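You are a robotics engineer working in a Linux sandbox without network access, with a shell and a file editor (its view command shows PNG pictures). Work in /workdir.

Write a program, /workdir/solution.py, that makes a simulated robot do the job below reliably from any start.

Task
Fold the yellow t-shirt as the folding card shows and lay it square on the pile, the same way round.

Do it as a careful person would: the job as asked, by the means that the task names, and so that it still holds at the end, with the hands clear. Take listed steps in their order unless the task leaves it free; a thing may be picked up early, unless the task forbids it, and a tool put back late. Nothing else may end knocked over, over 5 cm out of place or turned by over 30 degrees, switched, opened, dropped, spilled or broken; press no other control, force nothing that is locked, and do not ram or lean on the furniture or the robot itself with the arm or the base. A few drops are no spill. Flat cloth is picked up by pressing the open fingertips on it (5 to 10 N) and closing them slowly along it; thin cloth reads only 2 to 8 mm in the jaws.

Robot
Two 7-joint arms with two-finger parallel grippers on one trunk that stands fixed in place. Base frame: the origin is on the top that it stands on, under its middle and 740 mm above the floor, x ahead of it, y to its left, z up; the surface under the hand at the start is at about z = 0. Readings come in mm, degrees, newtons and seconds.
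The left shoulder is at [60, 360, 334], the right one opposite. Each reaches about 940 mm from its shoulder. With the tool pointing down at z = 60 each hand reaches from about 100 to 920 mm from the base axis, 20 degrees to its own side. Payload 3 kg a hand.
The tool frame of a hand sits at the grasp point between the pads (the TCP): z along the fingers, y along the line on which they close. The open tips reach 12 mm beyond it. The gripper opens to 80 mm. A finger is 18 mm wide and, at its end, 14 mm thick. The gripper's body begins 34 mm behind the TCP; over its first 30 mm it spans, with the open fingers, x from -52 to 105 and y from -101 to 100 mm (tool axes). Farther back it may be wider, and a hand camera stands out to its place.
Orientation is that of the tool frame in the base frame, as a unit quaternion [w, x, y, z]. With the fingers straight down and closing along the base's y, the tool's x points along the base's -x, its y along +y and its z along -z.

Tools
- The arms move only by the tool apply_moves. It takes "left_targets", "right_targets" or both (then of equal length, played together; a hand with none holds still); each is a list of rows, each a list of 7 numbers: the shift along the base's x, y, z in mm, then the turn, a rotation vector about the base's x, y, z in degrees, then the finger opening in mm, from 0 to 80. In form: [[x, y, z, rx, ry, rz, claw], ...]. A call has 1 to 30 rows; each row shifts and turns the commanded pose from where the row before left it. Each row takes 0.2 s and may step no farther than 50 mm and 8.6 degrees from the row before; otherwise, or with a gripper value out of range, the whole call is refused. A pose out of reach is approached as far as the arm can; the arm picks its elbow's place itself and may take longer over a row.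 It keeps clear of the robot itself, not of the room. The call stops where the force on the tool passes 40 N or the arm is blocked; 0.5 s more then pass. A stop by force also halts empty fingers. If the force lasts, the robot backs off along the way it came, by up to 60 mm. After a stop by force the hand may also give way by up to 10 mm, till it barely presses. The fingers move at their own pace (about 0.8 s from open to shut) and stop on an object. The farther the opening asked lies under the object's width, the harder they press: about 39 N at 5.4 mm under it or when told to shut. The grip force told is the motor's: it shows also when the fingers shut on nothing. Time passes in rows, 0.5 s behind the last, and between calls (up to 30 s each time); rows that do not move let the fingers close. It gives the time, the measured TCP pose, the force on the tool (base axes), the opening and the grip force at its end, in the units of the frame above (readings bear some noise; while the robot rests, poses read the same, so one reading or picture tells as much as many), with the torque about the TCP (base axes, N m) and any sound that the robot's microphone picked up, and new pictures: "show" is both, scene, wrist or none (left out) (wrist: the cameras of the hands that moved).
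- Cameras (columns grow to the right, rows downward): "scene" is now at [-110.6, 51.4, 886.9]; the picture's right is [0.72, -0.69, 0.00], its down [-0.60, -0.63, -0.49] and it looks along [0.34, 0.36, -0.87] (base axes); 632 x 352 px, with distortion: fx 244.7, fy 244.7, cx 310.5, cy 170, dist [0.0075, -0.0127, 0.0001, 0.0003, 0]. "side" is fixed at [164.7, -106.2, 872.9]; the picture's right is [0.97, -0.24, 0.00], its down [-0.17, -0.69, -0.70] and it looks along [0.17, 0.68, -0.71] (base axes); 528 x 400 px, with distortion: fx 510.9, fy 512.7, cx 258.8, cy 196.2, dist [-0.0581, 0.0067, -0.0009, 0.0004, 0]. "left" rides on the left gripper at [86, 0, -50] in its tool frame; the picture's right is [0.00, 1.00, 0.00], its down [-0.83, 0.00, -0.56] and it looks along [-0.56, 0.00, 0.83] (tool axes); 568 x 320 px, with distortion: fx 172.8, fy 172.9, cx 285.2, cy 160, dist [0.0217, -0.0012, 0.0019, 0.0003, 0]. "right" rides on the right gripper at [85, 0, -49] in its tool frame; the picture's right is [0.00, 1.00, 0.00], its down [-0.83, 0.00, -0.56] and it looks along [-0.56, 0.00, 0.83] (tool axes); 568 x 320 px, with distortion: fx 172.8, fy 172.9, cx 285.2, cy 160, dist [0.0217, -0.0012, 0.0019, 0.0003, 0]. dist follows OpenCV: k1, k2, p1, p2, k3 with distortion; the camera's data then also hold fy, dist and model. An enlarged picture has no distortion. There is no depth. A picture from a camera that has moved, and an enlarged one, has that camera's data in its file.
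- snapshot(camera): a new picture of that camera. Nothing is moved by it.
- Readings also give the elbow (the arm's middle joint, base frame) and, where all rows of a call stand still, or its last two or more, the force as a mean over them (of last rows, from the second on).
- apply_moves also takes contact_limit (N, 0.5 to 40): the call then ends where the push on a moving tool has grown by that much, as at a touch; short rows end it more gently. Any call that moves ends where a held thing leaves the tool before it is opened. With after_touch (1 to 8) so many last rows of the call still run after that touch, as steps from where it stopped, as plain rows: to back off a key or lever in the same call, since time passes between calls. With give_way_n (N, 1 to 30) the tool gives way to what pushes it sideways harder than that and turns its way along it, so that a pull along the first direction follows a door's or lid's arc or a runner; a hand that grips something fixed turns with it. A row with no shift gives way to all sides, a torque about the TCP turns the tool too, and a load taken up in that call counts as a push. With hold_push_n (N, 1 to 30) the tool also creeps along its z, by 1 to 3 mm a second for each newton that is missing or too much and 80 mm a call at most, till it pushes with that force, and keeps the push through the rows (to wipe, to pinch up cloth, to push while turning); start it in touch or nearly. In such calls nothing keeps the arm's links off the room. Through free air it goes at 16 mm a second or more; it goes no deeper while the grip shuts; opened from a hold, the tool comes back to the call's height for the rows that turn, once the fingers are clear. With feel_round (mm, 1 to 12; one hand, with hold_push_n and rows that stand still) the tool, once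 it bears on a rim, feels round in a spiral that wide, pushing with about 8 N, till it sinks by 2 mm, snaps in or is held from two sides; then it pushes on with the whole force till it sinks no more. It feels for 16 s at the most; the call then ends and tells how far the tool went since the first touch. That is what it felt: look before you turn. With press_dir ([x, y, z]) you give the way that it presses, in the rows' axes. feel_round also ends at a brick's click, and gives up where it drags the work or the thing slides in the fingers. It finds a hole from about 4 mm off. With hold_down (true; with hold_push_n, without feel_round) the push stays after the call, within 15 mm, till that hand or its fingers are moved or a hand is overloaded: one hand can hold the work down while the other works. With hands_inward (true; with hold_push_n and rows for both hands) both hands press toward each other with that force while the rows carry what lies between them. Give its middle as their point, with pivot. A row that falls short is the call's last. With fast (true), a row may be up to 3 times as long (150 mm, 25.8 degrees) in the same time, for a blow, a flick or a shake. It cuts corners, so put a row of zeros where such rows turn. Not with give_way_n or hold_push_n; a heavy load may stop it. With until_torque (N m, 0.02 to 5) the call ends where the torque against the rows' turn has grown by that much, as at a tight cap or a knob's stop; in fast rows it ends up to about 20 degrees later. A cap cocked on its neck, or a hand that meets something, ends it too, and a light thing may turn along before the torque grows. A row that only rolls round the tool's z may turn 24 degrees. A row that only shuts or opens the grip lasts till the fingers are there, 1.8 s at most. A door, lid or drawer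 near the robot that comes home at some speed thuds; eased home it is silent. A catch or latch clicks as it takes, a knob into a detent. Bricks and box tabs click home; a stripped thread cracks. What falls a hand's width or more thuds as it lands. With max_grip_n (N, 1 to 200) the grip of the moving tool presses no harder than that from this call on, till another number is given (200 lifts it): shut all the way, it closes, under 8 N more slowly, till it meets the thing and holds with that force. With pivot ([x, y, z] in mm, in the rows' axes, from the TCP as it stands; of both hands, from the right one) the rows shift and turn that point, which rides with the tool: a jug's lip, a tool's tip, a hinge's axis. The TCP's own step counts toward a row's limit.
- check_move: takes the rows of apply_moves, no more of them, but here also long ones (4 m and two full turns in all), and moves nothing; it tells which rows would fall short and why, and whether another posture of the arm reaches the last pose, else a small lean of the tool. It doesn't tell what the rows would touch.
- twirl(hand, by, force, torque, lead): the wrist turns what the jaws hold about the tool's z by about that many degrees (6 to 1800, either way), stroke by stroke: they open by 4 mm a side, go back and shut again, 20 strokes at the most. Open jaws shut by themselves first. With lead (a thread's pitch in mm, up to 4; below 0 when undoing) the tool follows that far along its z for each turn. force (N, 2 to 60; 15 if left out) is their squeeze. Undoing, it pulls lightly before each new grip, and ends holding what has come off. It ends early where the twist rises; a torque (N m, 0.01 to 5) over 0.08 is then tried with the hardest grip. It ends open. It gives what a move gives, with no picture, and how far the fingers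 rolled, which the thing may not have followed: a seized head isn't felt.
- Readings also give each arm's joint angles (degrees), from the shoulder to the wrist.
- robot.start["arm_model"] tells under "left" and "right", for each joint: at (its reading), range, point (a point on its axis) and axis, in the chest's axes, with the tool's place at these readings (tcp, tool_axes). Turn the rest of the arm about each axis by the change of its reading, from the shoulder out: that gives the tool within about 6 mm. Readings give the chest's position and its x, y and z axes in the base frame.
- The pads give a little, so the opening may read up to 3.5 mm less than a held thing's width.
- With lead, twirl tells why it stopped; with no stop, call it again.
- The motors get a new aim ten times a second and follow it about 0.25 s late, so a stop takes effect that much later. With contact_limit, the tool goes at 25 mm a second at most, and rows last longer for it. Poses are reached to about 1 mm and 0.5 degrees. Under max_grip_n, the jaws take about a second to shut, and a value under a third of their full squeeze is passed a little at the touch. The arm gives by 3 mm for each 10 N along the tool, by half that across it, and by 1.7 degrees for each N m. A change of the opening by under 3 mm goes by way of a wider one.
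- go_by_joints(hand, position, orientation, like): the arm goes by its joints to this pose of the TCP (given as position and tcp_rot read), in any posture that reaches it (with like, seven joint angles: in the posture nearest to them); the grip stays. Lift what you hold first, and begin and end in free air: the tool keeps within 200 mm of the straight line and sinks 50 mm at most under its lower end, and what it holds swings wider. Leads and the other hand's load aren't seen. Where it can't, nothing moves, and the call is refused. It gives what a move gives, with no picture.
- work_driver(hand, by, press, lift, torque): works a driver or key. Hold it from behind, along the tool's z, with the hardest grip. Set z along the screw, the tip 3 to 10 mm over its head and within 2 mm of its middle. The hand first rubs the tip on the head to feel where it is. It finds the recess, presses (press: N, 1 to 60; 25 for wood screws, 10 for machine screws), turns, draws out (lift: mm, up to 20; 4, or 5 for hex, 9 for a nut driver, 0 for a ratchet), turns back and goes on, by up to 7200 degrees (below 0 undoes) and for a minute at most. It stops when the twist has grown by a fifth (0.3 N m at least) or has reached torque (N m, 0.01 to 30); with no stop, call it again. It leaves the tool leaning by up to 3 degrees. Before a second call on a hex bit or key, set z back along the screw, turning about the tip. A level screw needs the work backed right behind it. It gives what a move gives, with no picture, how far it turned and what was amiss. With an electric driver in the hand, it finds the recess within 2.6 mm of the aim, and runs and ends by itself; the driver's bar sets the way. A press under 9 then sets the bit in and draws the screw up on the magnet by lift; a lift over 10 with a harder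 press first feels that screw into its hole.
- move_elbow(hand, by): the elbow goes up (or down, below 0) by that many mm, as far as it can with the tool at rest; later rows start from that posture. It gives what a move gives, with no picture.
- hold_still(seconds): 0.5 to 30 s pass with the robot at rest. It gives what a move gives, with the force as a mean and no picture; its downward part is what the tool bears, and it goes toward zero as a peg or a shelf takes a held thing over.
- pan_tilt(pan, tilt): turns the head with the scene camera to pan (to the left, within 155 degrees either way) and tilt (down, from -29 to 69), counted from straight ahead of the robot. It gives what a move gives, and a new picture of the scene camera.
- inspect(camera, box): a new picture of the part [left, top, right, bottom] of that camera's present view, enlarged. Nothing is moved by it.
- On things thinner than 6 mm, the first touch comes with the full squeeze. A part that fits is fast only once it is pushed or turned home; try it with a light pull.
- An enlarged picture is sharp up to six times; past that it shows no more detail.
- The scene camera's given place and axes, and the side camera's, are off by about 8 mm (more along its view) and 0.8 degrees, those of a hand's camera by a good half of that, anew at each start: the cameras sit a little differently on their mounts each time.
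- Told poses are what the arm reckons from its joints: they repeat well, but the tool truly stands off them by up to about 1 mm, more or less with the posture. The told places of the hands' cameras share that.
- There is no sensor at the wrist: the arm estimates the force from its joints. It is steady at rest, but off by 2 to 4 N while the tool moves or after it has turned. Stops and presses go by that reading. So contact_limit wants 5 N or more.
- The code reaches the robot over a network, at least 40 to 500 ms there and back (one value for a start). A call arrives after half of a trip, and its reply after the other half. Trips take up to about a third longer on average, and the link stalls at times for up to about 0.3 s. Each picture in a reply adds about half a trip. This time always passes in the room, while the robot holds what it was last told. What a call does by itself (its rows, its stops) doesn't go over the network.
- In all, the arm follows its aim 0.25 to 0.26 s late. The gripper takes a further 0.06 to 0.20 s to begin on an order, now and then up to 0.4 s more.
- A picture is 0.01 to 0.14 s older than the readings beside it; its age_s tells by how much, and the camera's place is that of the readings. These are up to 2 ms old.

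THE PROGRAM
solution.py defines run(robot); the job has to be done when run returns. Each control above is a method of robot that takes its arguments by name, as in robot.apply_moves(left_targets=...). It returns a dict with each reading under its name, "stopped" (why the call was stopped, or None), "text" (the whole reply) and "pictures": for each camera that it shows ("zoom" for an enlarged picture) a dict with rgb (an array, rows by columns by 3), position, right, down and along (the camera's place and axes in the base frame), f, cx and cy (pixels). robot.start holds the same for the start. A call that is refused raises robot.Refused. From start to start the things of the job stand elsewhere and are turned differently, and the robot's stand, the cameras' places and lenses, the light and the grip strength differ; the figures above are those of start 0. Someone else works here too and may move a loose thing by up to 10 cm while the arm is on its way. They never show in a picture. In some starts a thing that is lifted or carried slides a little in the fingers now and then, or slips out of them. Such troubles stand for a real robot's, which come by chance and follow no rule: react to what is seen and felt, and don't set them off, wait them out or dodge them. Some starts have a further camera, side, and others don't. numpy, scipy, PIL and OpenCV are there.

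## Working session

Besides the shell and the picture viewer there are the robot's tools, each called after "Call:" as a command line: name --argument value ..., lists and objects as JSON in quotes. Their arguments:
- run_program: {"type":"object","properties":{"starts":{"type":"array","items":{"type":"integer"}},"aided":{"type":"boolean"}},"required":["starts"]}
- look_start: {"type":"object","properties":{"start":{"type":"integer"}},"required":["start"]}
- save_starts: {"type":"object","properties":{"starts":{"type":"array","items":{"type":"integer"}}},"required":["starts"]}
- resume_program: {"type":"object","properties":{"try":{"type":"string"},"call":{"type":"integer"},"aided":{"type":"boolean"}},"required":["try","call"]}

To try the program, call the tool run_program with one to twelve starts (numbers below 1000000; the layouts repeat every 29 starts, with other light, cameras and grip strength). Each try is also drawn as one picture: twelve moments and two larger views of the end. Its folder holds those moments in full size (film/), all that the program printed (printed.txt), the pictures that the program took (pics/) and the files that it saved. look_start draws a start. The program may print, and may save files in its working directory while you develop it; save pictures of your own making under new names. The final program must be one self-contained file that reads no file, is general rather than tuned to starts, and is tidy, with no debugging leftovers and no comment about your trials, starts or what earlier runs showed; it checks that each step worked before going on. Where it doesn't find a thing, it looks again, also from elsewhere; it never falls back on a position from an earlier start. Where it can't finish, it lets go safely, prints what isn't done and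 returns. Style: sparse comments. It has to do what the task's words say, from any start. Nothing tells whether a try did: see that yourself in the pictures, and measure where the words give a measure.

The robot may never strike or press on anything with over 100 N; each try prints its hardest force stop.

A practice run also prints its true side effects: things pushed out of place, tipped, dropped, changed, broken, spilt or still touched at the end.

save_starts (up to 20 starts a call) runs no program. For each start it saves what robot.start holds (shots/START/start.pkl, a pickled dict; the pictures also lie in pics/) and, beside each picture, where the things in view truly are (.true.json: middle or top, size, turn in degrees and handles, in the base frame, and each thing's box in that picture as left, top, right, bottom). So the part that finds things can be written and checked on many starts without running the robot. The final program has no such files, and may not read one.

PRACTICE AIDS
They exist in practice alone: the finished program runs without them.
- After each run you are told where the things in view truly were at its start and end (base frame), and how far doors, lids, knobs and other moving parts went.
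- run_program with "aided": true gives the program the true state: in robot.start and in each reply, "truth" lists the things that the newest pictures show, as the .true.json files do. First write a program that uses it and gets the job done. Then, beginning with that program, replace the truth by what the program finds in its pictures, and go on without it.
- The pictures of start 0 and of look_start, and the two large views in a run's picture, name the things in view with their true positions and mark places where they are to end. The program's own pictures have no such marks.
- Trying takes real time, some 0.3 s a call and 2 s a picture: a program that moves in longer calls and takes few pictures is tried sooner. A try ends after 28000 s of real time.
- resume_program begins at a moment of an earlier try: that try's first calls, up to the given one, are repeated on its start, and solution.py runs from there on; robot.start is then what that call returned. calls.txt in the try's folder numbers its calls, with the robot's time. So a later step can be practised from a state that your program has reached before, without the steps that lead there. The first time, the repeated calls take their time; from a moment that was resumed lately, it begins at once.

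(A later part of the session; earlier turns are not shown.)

Call:
run_program --starts '[9,1,21]'

```text
start 9: the program ran to its end; ended at 143 s after 81 calls; force stops 0; side effects: none; picture: runs/025_start9/film.png
truly, at the start (base frame, mm): yellow t-shirt middle [436.0, 300.0, 2.0], its own corners (two of the hem, then the upper outer ends) [[193.0, 450.0, 2.0], [217.0, 118.0, 2.0], [568.0, 57.0, 3.0], [533.0, 560.0, 3.0]], the middle of its top edge [639.0, 315.0, 2.0], 100% lying open; folded red t-shirt middle [209.0, 610.0, 31.0], turned -78.0 degrees; folded blue t-shirt middle [220.0, 623.0, 10.0], turned -81.0 degrees; folding card middle [665.0, 731.0, 107.0], turned -99.0 degrees; small wire guard middle [350.0, -110.0, 77.0], turned -90.0 degrees; leaflet middle [689.0, -200.0, 133.0], turned -90.0 degrees; black thumb nut middle [436.0, -196.0, 70.0], turned -90.0 degrees; cracked propeller middle [350.0, -110.0, 40.0], turned -70.0 degrees; exhaust fan middle [350.0, -110.0, 37.0], turned -90.0 degrees
truly, at the end (base frame, mm): yellow t-shirt middle [436.0, 300.0, 2.0], its own corners (two of the hem, then the upper outer ends) [[193.0, 450.0, 2.0], [217.0, 118.0, 2.0], [568.0, 57.0, 3.0], [533.0, 560.0, 3.0]], the middle of its top edge [639.0, 315.0, 2.0], 100% lying open; black thumb nut middle [436.0, -196.0, 70.0], turned -90.0 degrees; scrap tray middle [472.0, -350.0, 13.0], turned -90.0 degrees; small wire guard middle [350.0, -110.0, 77.0], turned -90.0 degrees; leaflet middle [689.0, -200.0, 133.0], turned -90.0 degrees; spinner nut middle [350.0, -110.0, 61.0], turned -90.0 degrees; new propeller middle [270.0, -335.0, 13.0], turned -93.0 degrees; cracked propeller middle [350.0, -110.0, 40.0],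 turned -70.0 degrees; exhaust fan middle [350.0, -110.0, 37.0], turned -90.0 degrees

start 1: the program ran to its end; ended at 123 s after 81 calls; force stops 0; side effects: none; picture: runs/025_start1/film.png
truly, at the start (base frame, mm): yellow t-shirt middle [436.0, 301.0, 2.0], its own corners (two of the hem, then the upper outer ends) [[193.0, 450.0, 2.0], [217.0, 118.0, 2.0], [568.0, 57.0, 3.0], [533.0, 560.0, 3.0]], the middle of its top edge [638.0, 315.0, 2.0], 100% lying open; folded red t-shirt middle [249.0, 595.0, 31.0], turned -64.0 degrees; folded blue t-shirt middle [256.0, 601.0, 10.0], turned -67.0 degrees; small wire guard middle [350.0, -110.0, 77.0], turned -90.0 degrees; leaflet middle [689.0, -200.0, 133.0], turned -90.0 degrees; black thumb nut middle [436.0, -196.0, 70.0], turned -90.0 degrees; cracked propeller middle [350.0, -110.0, 40.0], turned -70.0 degrees; black thumb nut middle [264.0, -24.0, 70.0], turned -90.0 degrees; exhaust fan middle [350.0, -110.0, 37.0], turned -90.0 degrees; folding card middle [657.0, 755.0, 107.0], turned -91.0 degrees
truly, at the end (base frame, mm): yellow t-shirt middle [436.0, 301.0, 2.0], its own corners (two of the hem, then the upper outer ends) [[193.0, 450.0, 2.0], [217.0, 118.0, 2.0], [568.0, 57.0, 3.0], [533.0, 560.0, 3.0]], the middle of its top edge [638.0, 315.0, 2.0], 100% lying open; black thumb nut middle [436.0, -196.0, 70.0], turned -90.0 degrees; scrap tray middle [472.0, -350.0, 13.0], turned -90.0 degrees; small wire guard middle [350.0, -110.0, 77.0], turned -90.0 degrees; leaflet middle [689.0, -200.0, 133.0], turned -90.0 degrees; spinner nut middle [350.0, -110.0, 61.0], turned -90.0 degrees; new propeller middle [270.0, -335.0, 13.0], turned -93.0 degrees; cracked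 propeller middle [350.0, -110.0, 40.0], turned -70.0 degrees; exhaust fan middle [350.0, -110.0, 37.0], turned -90.0 degrees

start 21: the program ran to its end; ended at 121 s after 81 calls; force stops 0; side effects: none; picture: runs/025_start21/film.png
truly, at the start (base frame, mm): yellow t-shirt middle [436.0, 300.0, 2.0], its own corners (two of the hem, then the upper outer ends) [[193.0, 450.0, 2.0], [217.0, 118.0, 2.0], [568.0, 57.0, 3.0], [533.0, 560.0, 3.0]], the middle of its top edge [639.0, 315.0, 2.0], 100% lying open; small wire guard middle [350.0, -110.0, 77.0], turned -90.0 degrees; spinner nut middle [350.0, -110.0, 61.0], turned -90.0 degrees; black thumb nut middle [264.0, -24.0, 70.0], turned -90.0 degrees; folded red t-shirt middle [260.0, 601.0, 31.0], turned -119.0 degrees; black thumb nut middle [436.0, -196.0, 70.0], turned -90.0 degrees; cracked propeller middle [350.0, -110.0, 40.0], turned -70.0 degrees; exhaust fan middle [350.0, -110.0, 37.0], turned -90.0 degrees; folded blue t-shirt middle [268.0, 604.0, 10.0], turned -122.0 degrees; folding card middle [649.0, 738.0, 107.0], turned -94.0 degrees; leaflet middle [689.0, -200.0, 133.0], turned -90.0 degrees
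truly, at the end (base frame, mm): yellow t-shirt middle [436.0, 300.0, 2.0], its own corners (two of the hem, then the upper outer ends) [[193.0, 450.0, 2.0], [217.0, 118.0, 2.0], [568.0, 57.0, 3.0], [533.0, 560.0, 3.0]], the middle of its top edge [639.0, 315.0, 2.0], 100% lying open; black thumb nut middle [436.0, -196.0, 70.0], turned -90.0 degrees; scrap tray middle [472.0, -350.0, 13.0], turned -90.0 degrees; small wire guard middle [350.0, -110.0, 77.0], turned -90.0 degrees; leaflet middle [689.0, -200.0, 133.0], turned -90.0 degrees; spinner nut middle [350.0, -110.0, 61.0], turned -90.0 degrees; new propeller middle [270.0, -335.0, 13.0], turned -93.0 degrees; cracked propeller middle [350.0, -110.0, 40.0], turned -70.0 degrees; exhaust fan middle [350.0, -110.0, 37.0], turned -90.0 degrees
```

```bash
cd /workdir; cut -c1-900 runs/025_start9/log.txt | head -40
```

```text
{'stopped': None, 'text': 'every row is in reach', 'every row is in reach': ''}
{'stopped': None, 'text': 'left hand would fall short: row 1, 2 (row 1: joint 2, 4 at its end (1 is at the shoulder); short by 356.0 mm and 0.0 degrees; another posture of the arm reaches the last pose)', 'left hand would fall short': 'row 1, 2 (row 1: joint 2, 4 at its end (1 is at the shoulder); short by 356.0 mm and 0.0 degrees; another posture of the arm reaches the last pose)'}
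clock: 7.0
left_position: [450.1, 339.9, 379.8]
left_tcp_rot: [-0.001, 0.001, 1.0, 0.0]
left_contact_force: [-0.5, 0.3, -1.1]
left_wrist_torque: [-0.08, -0.05, -0.07]
left_finger_gap: 79.9
left_grasp_force: 0.0
left_joint angles: [2.6, -29.7, 0.3, 141.0, 0.2, 68.8, 2.7]
left_elbow: [-24.9, 363.0, 649.1]
right_position: [450.5, -338.8, 379.6]
right_tcp_rot: [-0.001, -0.002, 1.0, -0.001]
right_contact_force: [-0.8, -0.2, 0.6]
right_wrist_torque: [0.04, -0.03, -0.13]
right_finger_gap: 79.9
right_grasp_force: 0.2
right_joint angles: [3.1, -29.5, 0.1, 140.9, -0.1, 68.8, 3.0]
right_elbow: [-23.9, -364.1, 649.9]
chest position: [0.0, 0.0, 334.0]
chest axes: [[1.0, 0.0, 0.0], [0.0, 1.0, 0.0], [0.0, 0.0, 1.0]]
   !! 88.6 ['right hand out of reach, approached as far as the arm can: row 4 (row 4: joint 7 at its end (1 is at the shoulder); short by 15.0 mm and 8.0 degrees)'] [-24.8, 364.0, 649.2] [-143.9, -110.9, 388.1]
   !! 89.7 ['right hand out of reach, approached as far as the arm can: row 1 (row 1: joint 7 at its end (1 is at the shoulder); short by 4.0 mm and 7.0 degrees)'] [-24.8, 364.0, 649.2] [-145.0, -110.9, 388.0]
   !! 90.7 ['right hand out of reach, approached as far as the arm can: row 1 (row 1: joint 7 at its end (1 is at the shoulder); short by 5.0 mm and 8.0 degrees)'] [-24.8, 364.0, 649.2] [-145.0, -110.9, 388.0]
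   !! 91.7 ['right hand out of reach, approached as far as the arm can: row 1 (row 1: joint 7 at its end (1 is at the shoulder); short by 5.0 mm and 8.0 degrees)'] [-24.8, 364.0, 649.2] [-145.0, -110.9, 388.0]
   !! 92.8 ["right hand out of reach, approached as far as the arm can: row 1 (row 1: the arm would meet the robot's body; short by 11.0 mm and 7.0 degrees)"] [-24.8, 364.0, 649.2] [-145.0, -110.9, 388.0]
   !! 93.8 ["right hand out of reach, approached as far as the arm can: row 1 (row 1: the arm would meet the robot's body; short by 12.0 mm and 8.0 degrees)"] [-24.8, 364.0, 649.2] [-145.0, -110.9, 388.0]
   !! 94.8 ["right hand out of reach, approached as far as the arm can: row 1 (row 1: the arm would meet the robot's body; short by 12.0 mm and 8.0 degrees)"] [-24.8, 364.0, 649.2] [-145.0, -110.9, 388.0]
   !! 97.0 ["right hand out of reach, approached as far as the arm can: row 1 (row 1: the arm would meet the robot's body; short by 14.0 mm and 7.0 degrees)"] [-24.8, 364.0, 649.2] [-145.0, -110.9, 388.0]
   !! 98.0 ["right hand out of reach, approached as far as the arm can: row 1 (row 1: the arm would meet the robot's body; short by 14.0 mm and 7.0 degrees)"] [-24.8, 364.0, 649.2] [-145.0, -110.9, 388.0]
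   !! 99.1 ["right hand out of reach, approached as far as the arm can: row 1 (row 1: the arm would meet the robot's body; short by 15.0 mm and 8.0 degrees)"] [-24.8, 364.0, 649.2] [-145.0, -110.9, 388.0]
```

```bash
cd /workdir && ls && cat lib0.py lib1.py lib2.py lib3.py
```

```text
dv.py
e1.py
e10.py
e11.py
e12.py
e13.py
e14.py
e15.py
e16.py
e17.py
e18.py
e2.py
e3.py
e4.py
e5.py
e6.py
e7.py
e8.py
e9.py
ids.py
k1.py
l2.sh
lay.py
lg.sh
lib0.py
lib1.py
lib2.py
lib3.py
lib4.py
lib5.py
mkids.py
pics
runs
sh.py
shots
solution.py
st.py
start0
summ.py
vv.py
vz.py
import time
import numpy as np
from scipy.spatial.transform import Rotation as Rot

DOWN = np.diag([-1.0, 1.0, -1.0])

def note(*a):
    with open('log.txt', 'a') as f:
        print(*a, file=f)

def rv(v):
    return Rot.from_rotvec(np.asarray(v, float), degrees=True).as_matrix()

def down(yaw=0.0, lean=(0, 0, 0)):
    return rv(lean) @ rv([0, 0, yaw]) @ DOWN

class Bot:
    def __init__(self, robot):
        self.r = robot
        self.s = robot.start
        self.gap = {h: (80.0 if self.s[h + '_finger_gap'] > 70 else 0.0 if self.s[h+'_grasp_force']>5 else self.s[h + '_finger_gap']) for h in ('left', 'right')}
        self.t0 = time.time()

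    def pose(self, h):
        w, x, y, z = self.s[h + '_tcp_rot']
        return np.array(self.s[h + '_position'], float), Rot.from_quat([x, y, z, w]).as_matrix()

    def log(self, tag, h):
        s = self.s
        note(f"{tag}: t={s['clock']} wall={time.time()-self.t0:.0f} p={s[h+'_position']} F={s[h+'_contact_force']} gap={s[h+'_finger_gap']} g={s[h+'_grasp_force']} stop={str(s['stopped'])[:90]}")

    def play(self, rows, **kw):
        n = max(len(v) for v in rows.values())
        for i in range(0, n, 30):
            self.s = self.r.apply_moves(**{h + '_targets': v[i:i + 30] for h, v in rows.items()}, **kw)
            if self.s['stopped'] or 'short' in self.s['text']:
                note('   !!', self.s['clock'], [l[:260] for l in self.s['text'].split('\n') if 'short' in l or 'stopped' in l], self.s['left_elbow'], self.s['right_elbow'])
                break
        return self.s

    def path(self, h, pts, step=45.0, turn=8.0, gap=None, **kw):
        p, R = self.pose(h)
        if gap is not None:
            self.gap[h] = gap
        rows = []
        for q, Q in pts:
            q = np.asarray(q, float)
            Q = R if Q is None else Q
            w = Rot.from_matrix(Q @ R.T).as_rotvec(degrees=True)
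            n = int(max(1, np.ceil(np.linalg.norm(q - p) / step), np.ceil(np.linalg.norm(w) / turn)))
            rows += [[*map(float, (q - p) / n), *map(float, w / n), self.gap[h]]] * n
            p, R = q, Q
        return self.play({h: rows}, **kw)

    def go(self, h, q, Q=None, **kw):
        return self.path(h, [(q, Q)], **kw)

    def grip(self, h, gaps, **kw):
        self.gap[h] = gaps[-1]
        return self.play({h: [[0, 0, 0, 0, 0, 0, float(g)] for g in gaps]}, **kw)

    def look(self, cam, P, half=100):
        p = self.s['pictures'].get(cam) if cam in ('left', 'right') else self.r.start['pictures'].get(cam)
        if p is None:
            p = self.r.snapshot(camera=cam)['pictures'][cam]
        q = np.asarray(P, float) - p['position']
        z = q @ p['along']
        u, v = p['cx'] + p['f'] * (q @ p['right']) / z, p['cy'] + p['f'] * (q @ p['down']) / z
        H, W = p['rgb'].shape[:2]
        a = half * p['f'] / z
        box = [max(0, u - a * 1.3), max(0, v - a), min(W, u + a * 1.3), min(H, v + a)]
        r = self.r.inspect(camera=cam, box=[int(b) for b in box])
        for t in r.get('truth', []) or []:
            if 'yellow' in t['name']:
                note('   truth', {k: v for k, v in t.items() if k not in ('name', 'box')})
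        return r

    def both(self, segs, step=30.0, turn=8.0, **kw):
        """segs: list of {hand: (p, R or None)}"""
        hands = list(segs[0])
        cur = {h: self.pose(h) for h in hands}
        rows = {h: [] for h in hands}
        for seg in segs:
            d = {}
            for h in hands:
                p, R = cur[h]
                q, Q = seg[h]
                q = np.asarray(q, float)
                Q = R if Q is None else Q
                d[h] = (q - p, Rot.from_matrix(Q @ R.T).as_rotvec(degrees=True))
                cur[h] = (q, Q)
            n = int(max(1, *[np.ceil(np.linalg.norm(v[0]) / step) for v in d.values()], *[np.ceil(np.linalg.norm(v[1]) / turn) for v in d.values()]))
            for h in hands:
                rows[h] += [[*map(float, d[h][0] / n), *map(float, d[h][1] / n), float(self.gap[h])]] * n
        return self.play(rows, **kw)

    def grips(self, hands, gaps, **kw):
        for h in hands:
            self.gap[h] = gaps[-1]
        return self.play({h: [[0, 0, 0, 0, 0, 0, float(g)] for g in gaps] for h in hands}, **kw)

def un(v):
    v = np.asarray(v, float); return v / np.linalg.norm(v)
def P3(p, z):
    return np.array([p[0], p[1], z], float)
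def yaw_for(n, near):
    y = np.degrees(np.arctan2(n[1], n[0])) - 90
    return y + 180 * np.round((near - y) / 180)
H = ('left', 'right'); S = {'left': 1, 'right': -1}
PARK = {'left': [380, 420, 380], 'right': [380, -360, 380]}

def truth(b, name='yellow'):
    for t in b.s.get('truth', []):
        if name in t['name']:
            return t


def park(b, lift=130):
    p = {h: b.pose(h)[0] for h in H}
    b.both([{h: (P3(p[h], max(p[h][2], lift)), None) for h in H}, {h: (P3(p[h] * .5 + np.array(PARK[h]) * .5, 330), None) for h in H}, {h: (PARK[h], down(0)) for h in H}], step=45)
    if b.s['stopped']: b.log('PARK', 'left')

def view(b, tag, y=0, x=500):
    park(b)
    b.go('left', [x, y, 400], down(0, [0, 25, 0]), gap=80, show='wrist')
    t = truth(b); note(tag, b.s['clock'], {k: t[k] for k in ('own_corners', 'neck', 'top_z', 'lies_open')})
    b.r.inspect(camera='left', box=[150, 15, 420, 240])
    b.go('left', PARK['left'], down(0))
    return t

def jaw(b, hs):
    for h in hs:
        b.r.inspect(camera=h, box=[205, 165, 365, 275])

def pinch(b, G, gap=30, out=4, style=0):
    C = {h: np.array(e[:2]) + np.array(n) * (out - gap / 2) for h, (e, n, y) in G.items()}
    for h in G: b.gap[h] = gap
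    b.both([{h: (P3(C[h], 260), down(G[h][2])) for h in G}, {h: (P3(C[h], 60), None) for h in G}, {h: (P3(C[h], 19), None) for h in G}], step=45)
    if b.s['stopped']: [b.log('near', h) for h in G]
    b.grips(list(G), [gap] * 3, hold_push_n=7)
    t0 = b.s['clock']
    k = 1 if style in (1, 3) else 3
    rows = {h: [[*(-np.array(G[h][1]) * gap / 2 / k), 0, 0, 0, 0, gap * (1 - (i + 1) / k)] for i in range(k)] + [[0] * 7] * 2 for h in G}
    for h in G: b.gap[h] = 0
    kw = dict(hold_push_n=7) if style < 2 else {}
    if style == 4: kw = dict(hold_push_n=7, max_grip_n=40)
    b.play(rows, **kw)
    note('shut', style, round(b.s['clock'] - t0, 1), [(b.s[h + '_finger_gap'], b.s[h + '_grasp_force'], b.s[h + '_position'][2]) for h in G], b.s['stopped'])
    if min(b.s[h + '_grasp_force'] for h in G) < 25:
        b.grips(list(G), [0, 0], max_grip_n=60)
        note('  again', round(b.s['clock'] - t0, 1), [(b.s[h + '_finger_gap'], b.s[h + '_grasp_force']) for h in G])
    return {h: b.pose(h)[0][:2] for h in G}

def mirror(p, o, n):
    return p - 2 * ((p - o) @ n) * n

def flip(b, c, lane=0):
    O = np.array([205., -16]); a = np.radians(4.1)
    U = np.array([np.cos(a), np.sin(a)]); V = np.array([-np.sin(a), np.cos(a)])
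    v = c['gv']; ut = np.interp(v, [66, 140, 252], [440, 411, 346])
    G = {}
    for h in H:
        n = U * np.cos(np.radians(30)) + S[h] * V * np.sin(np.radians(30))
        G[h] = (O + ut * U + S[h] * v * V, n, yaw_for(n, -60 * S[h]))
    A = pinch(b, G, out=30 - c['deep'], style=c['style'])
    half = np.linalg.norm(A['left'] - A['right']) / 2
    R2 = {h: down(-90 * S[h]) for h in H}
    s = c['slack']; d = ut - 376
    P = lambda x, z, sl, RR=None: {h: ([x, lane + S[h] * (half - sl / 2), z], RR[h] if RR else None) for h in H}
    b.both([{h: (P3(A[h] - S[h] * V * s / 2, 45), None) for h in H}, P(560, 100, s), P(580, 250, s, R2), P(650, 410 + d, s), P(680, 410 + d, s)], step=30)
    b.both([P(675, 375 + d, s), P(560, 280, s), P(420, 150, s), P(340, 70, s), P(305 - d, 45, s * c['keep']), P(290 - d, 28, s * c['keep'])], step=25)
    if b.s['stopped']: [b.log('laid', h) for h in H]
    b.grips(H, [36, 36])
    return view(b, 'flipped')

ST = [12, 41, 70, 99, 128, 157, 186, 215, 244, 273, 302, 331]
def dirv(deg):
    return np.array([np.cos(np.radians(deg)), np.sin(np.radians(deg))])

def view2(b, tag, y=0, x=500, side=True):
    park(b)
    b.go('left', [x, y, 400], down(0, [0, 25, 0]), gap=80)
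    r = b.r.inspect(camera='left', box=[170, 25, 400, 225])
    b.s['truth'] = r.get('truth'); t = truth(b)
    if t: note(tag, b.s['clock'], {k: t[k] for k in ('own_corners', 'neck', 'top_z')})
    b.go('left', PARK['left'], down(0))
    return t

def pinch2(b, G):
    """G: hand -> dict(e, n, yaw, depth, gap)"""
    C = {h: g['e'] + g['n'] * (g['gap'] / 2 - g['depth']) for h, g in G.items()}
    for h in G: b.gap[h] = G[h]['gap']
    b.both([{h: (P3(C[h], 260), down(G[h]['yaw'])) for h in G}, {h: (P3(C[h], 60), None) for h in G}, {h: (P3(C[h], G[h].get('z', 19)), None) for h in G}], step=45)
    if b.s['stopped']: [b.log('near', h) for h in G]
    b.play({h: [[0] * 6 + [G[h]['gap']]] * 3 for h in G}, hold_push_n=7)
    k = 3
    rows = {h: [[*(-g['n'] * g['gap'] / 2 / k * g.get('slide', 1)), 0, 0, 0, 0, g['gap'] * (1 - (i + 1) / k)] for i in range(k)] + [[0] * 7] * 2 for h, g in G.items()}
    for h in G: b.gap[h] = 0
    b.play(rows, hold_push_n=7)
    note('  shut', [(b.s[h + '_finger_gap'], b.s[h + '_grasp_force'], b.s[h + '_position'][2]) for h in G], b.s['stopped'])
    return {h: b.pose(h)[0][:2] for h in G}

def fold2(b, A, B, c):
    """c: hand -> dict(z, lean, dyaw), plus c['rel']"""
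    D = {h: un(B[h] - A[h]) for h in A}; R0 = {h: b.pose(h)[1] for h in A}
    segs = []
    for s in (0.1, 0.25, 0.4, 0.5, 0.6, 0.75, 0.88, 1.0):
        seg = {}
        for h in A:
            L = np.linalg.norm(B[h] - A[h]); f = np.clip((s - .15) / .6, 0, 1)
            z = 18 + (c[h]['z'] - 18) * s + c.get('k', .9) * L * min(s, 1 - s)
            seg[h] = (P3(A[h] + (B[h] - A[h]) * s, z), rv(np.array([-D[h][1], D[h][0], 0]) * c[h]['lean'] * f) @ rv([0, 0, c[h]['dyaw'] * f]) @ R0[h])
        segs.append(seg)
    b.both(segs, step=25)
    if b.s['stopped']: [b.log('folded', h) for h in A]
    rel = c['rel']
    row = lambda h, d, dz, g: [*(D[h] * d), dz, 0, 0, 0, g]
    if rel == 'wide':
        b.play({h: [row(h, 8, 0, g) for g in (16, 32, 48, 64, 80)] for h in A})
    elif rel == 'plain':
        b.play({h: [row(h, 0, 0, 70)] * 2 for h in A})
    elif rel == 'wipe':
        b.play({h: [row(h, 8, 0, g) for g in (16, 32, 48, 64, 80)] + [row(h, 10, 0, 80)] * 4 for h in A})
    elif rel == 'fwd':
        b.play({h: [row(h, 3, 0, 10)] + [row(h, 30, 6, 80)] * 3 for h in A})
    elif rel == 'up':
        b.play({h: [row(h, 0, 0, 14)] * 2 + [row(h, 30, 15, 14)] * 2 for h in A})
    for h in A: b.gap[h] = 80 if rel != 'up' else 14
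    b.both([{h: (b.pose(h)[0] + [*(D[h] * 20), 50], None) for h in A}], step=25)

O = np.array([205., -16]); U = dirv(4.1); V0 = dirv(94.1)
def W(u, v): return O + u * U + v * V0
def N(a): return np.cos(np.radians(a)) * U + np.sin(np.radians(a)) * V0

def firm(b, G):
    for k in range(3):
        A = pinch2(b, G)
        if all(b.s[h + '_finger_gap'] > 1.2 for h in G): return A
        b.grips(list(G), [40, 40])
        b.both([{h: (P3(A[h], 80), None) for h in G}])
        for h in G: G[h]['depth'] += 4; G[h]['gap'] += 4
    return A

def peek(b, tag, h='left'):
    p = b.pose(h)[0]
    b.path(h, [(P3(p, max(p[2], 150)), None), ([500, 0 if h == 'left' else -30, 400], down(0, [0, 25, 0]))], gap=80)
    r = b.r.inspect(camera=h, box=[170, 25, 400, 225])
    b.s['truth'] = r.get('truth'); t = truth(b)
    if t: note(tag, b.s['clock'], {k: t[k] for k in ('own_corners', 'neck', 'top_z')})
    return t

BASE = {'left': np.array([60., 360]), 'right': np.array([60., -360])}
PARK = {'left': [470, 300, 380], 'right': [470, -320, 380]}
def quat(R):
    x, y, z, w = Rot.from_matrix(R).as_quat(); return [float(w), float(x), float(y), float(z)]
def jump(b, h, p, yaw=0, lean=(0, 0, 0)):
    d = np.array(p[:2]) - BASE[h]; az = np.degrees(np.arctan2(d[1], d[0]))
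    like = [-az * S[h], 0, 0, 120, 0, 60, (yaw - az) * S[h]]
    try:
        b.s = b.r.go_by_joints(hand=h, position=[float(v) for v in p], orientation=quat(down(yaw, lean)), like=[float(v) for v in like])
        if b.s['stopped']: note('   !!jump', h, b.s['stopped'][:100], b.s[h + '_elbow'])
    except b.r.Refused as e:
        note('   !!refused', h, str(e)[:150]); b.go(h, p, down(yaw, lean))

def park(b, hands=H):
    hs = [h for h in hands if np.linalg.norm(b.pose(h)[0] - PARK[h]) > 20]
    if not hs: return
    up = {}
    for h in hs:
        p, R = b.pose(h); d = p[:2] - BASE[h]; r = np.linalg.norm(d)
        q = BASE[h] + d / r * np.clip(r, 340, 600) + [0, 25 * S[h]]
        up[h] = (P3(q, max(p[2], 200)), None)
    b.both([{h: (P3(b.pose(h)[0], max(b.pose(h)[0][2], 110)), None) for h in hs}, up], step=45)
    for h in hs: jump(b, h, PARK[h])

def peek(b, tag, h='left', y=0, x=500):
    p = b.pose(h)[0]
    if p[2] < 150: b.path(h, [(P3(p, 110), None), (P3(p * .7 + np.array([x, y, 0]) * .3, 200), None)])
    jump(b, h, [x, y, 400], 0, [0, 25, 0])
    b.grip(h, [80])
    r = b.r.inspect(camera=h, box=[170, 25, 400, 225])
    b.s['truth'] = r.get('truth'); t = truth(b)
    if t: note(tag, b.s['clock'], {k: t[k] for k in ('own_corners', 'neck', 'top_z')})
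    return t

def pinch2(b, G):
    C = {h: g['e'] + g['n'] * (g['gap'] / 2 - g['depth']) for h, g in G.items()}
    R = {h: rv(np.array([-g['n'][1], g['n'][0], 0]) * g.get('lean', 0)) @ down(g['yaw']) for h, g in G.items()}
    for h in G: b.gap[h] = G[h]['gap']
    z = {h: G[h].get('z', 19) for h in G}
    segs = [{h: (P3(C[h], z[h] + 45), R[h]) for h in G}, {h: (P3(C[h], z[h]), None) for h in G}]
    if max(np.linalg.norm(b.pose(h)[0][:2] - C[h]) for h in G) > 60:
        out = {h: BASE[h] + un(C[h] - BASE[h]) * max(np.linalg.norm(C[h] - BASE[h]), 380) for h in G}
        if len(G) == 2: out = {h: out[h] + [0, 30 * S[h]] for h in G}
        segs.insert(0, {h: (P3(out[h], z[h] + 190), R[h]) for h in G})
    b.both(segs, step=45)
    b.play({h: [[0] * 6 + [G[h]['gap']]] * 3 for h in G}, hold_push_n=7)
    k = 3
    rows = {h: [[*(-g['n'] * g['gap'] / 2 / k * g.get('slide', 1)), 0, 0, 0, 0, g['gap'] * (1 - (i + 1) / k)] for i in range(k)] + [[0] * 7] * 2 for h, g in G.items()}
    for h in G: b.gap[h] = 0
    b.play(rows, hold_push_n=7)
    note('  shut', [(b.s[h + '_finger_gap'], b.s[h + '_grasp_force'], b.s[h + '_position'][2]) for h in G])
    return {h: b.pose(h)[0][:2] for h in G}

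def sides(b):
    for side in H:
        V = V0 * S[side]; s = S[side]
        G = {side: dict(e=W(346, 252 * s), n=V, yaw=yaw_for(V, 0), depth=36, gap=40)}
        A = firm(b, G)
        B = {h: mirror(A[h], O + 92 * V, V) for h in A}
        fold2(b, A, B, {side: dict(z=55, lean=40, dyaw=0), 'rel': 'plain', 'k': .7})
        t = peek(b, side + ' sleeve', side)
        k = np.array(t['own_corners'][0 if side == 'left' else 1][:2])
        n = N(120 * s); dyaw = -40 * s
        G = {side: dict(e=k + U * 3, n=n, yaw=yaw_for(n, -dyaw / 2), depth=36, gap=40)}
        A = firm(b, G)
        goal = mirror(W(0, 166 * s) + A[side] - k, O + 94 * V, V)
        fold2(b, A, {side: goal}, {side: dict(z=45, lean=32, dyaw=dyaw), 'rel': 'plain', 'k': .6})
        t = peek(b, side + ' hem', side)
        park(b, [side])
    return t

def outline(b, h='right'):
    """yellow pixels of the last zoom on the plane z"""
    p = b.r.inspect(camera=h, box=[170, 25, 400, 225])['pictures']['zoom']
    im = p['rgb'].astype(float); m = (im[..., 0] > 1.7 * im[..., 2] + 10) & (im[..., 1] > .55 * im[..., 0]) & (im[..., 0] > 50)
    import cv2
    n, lab, st, _ = cv2.connectedComponentsWithStats(m.astype(np.uint8)); m = lab == 1 + np.argmax(st[1:, 4])
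    v, u = np.nonzero(m)
    d = np.outer((u - p['cx']) / p['f'], p['right']) + np.outer((v - p['cy']) / p['f'], p['down']) + p['along']
    return (p['position'] + d * ((10 - p['position'][2]) / d[:, 2:3]))[:, :2]
```

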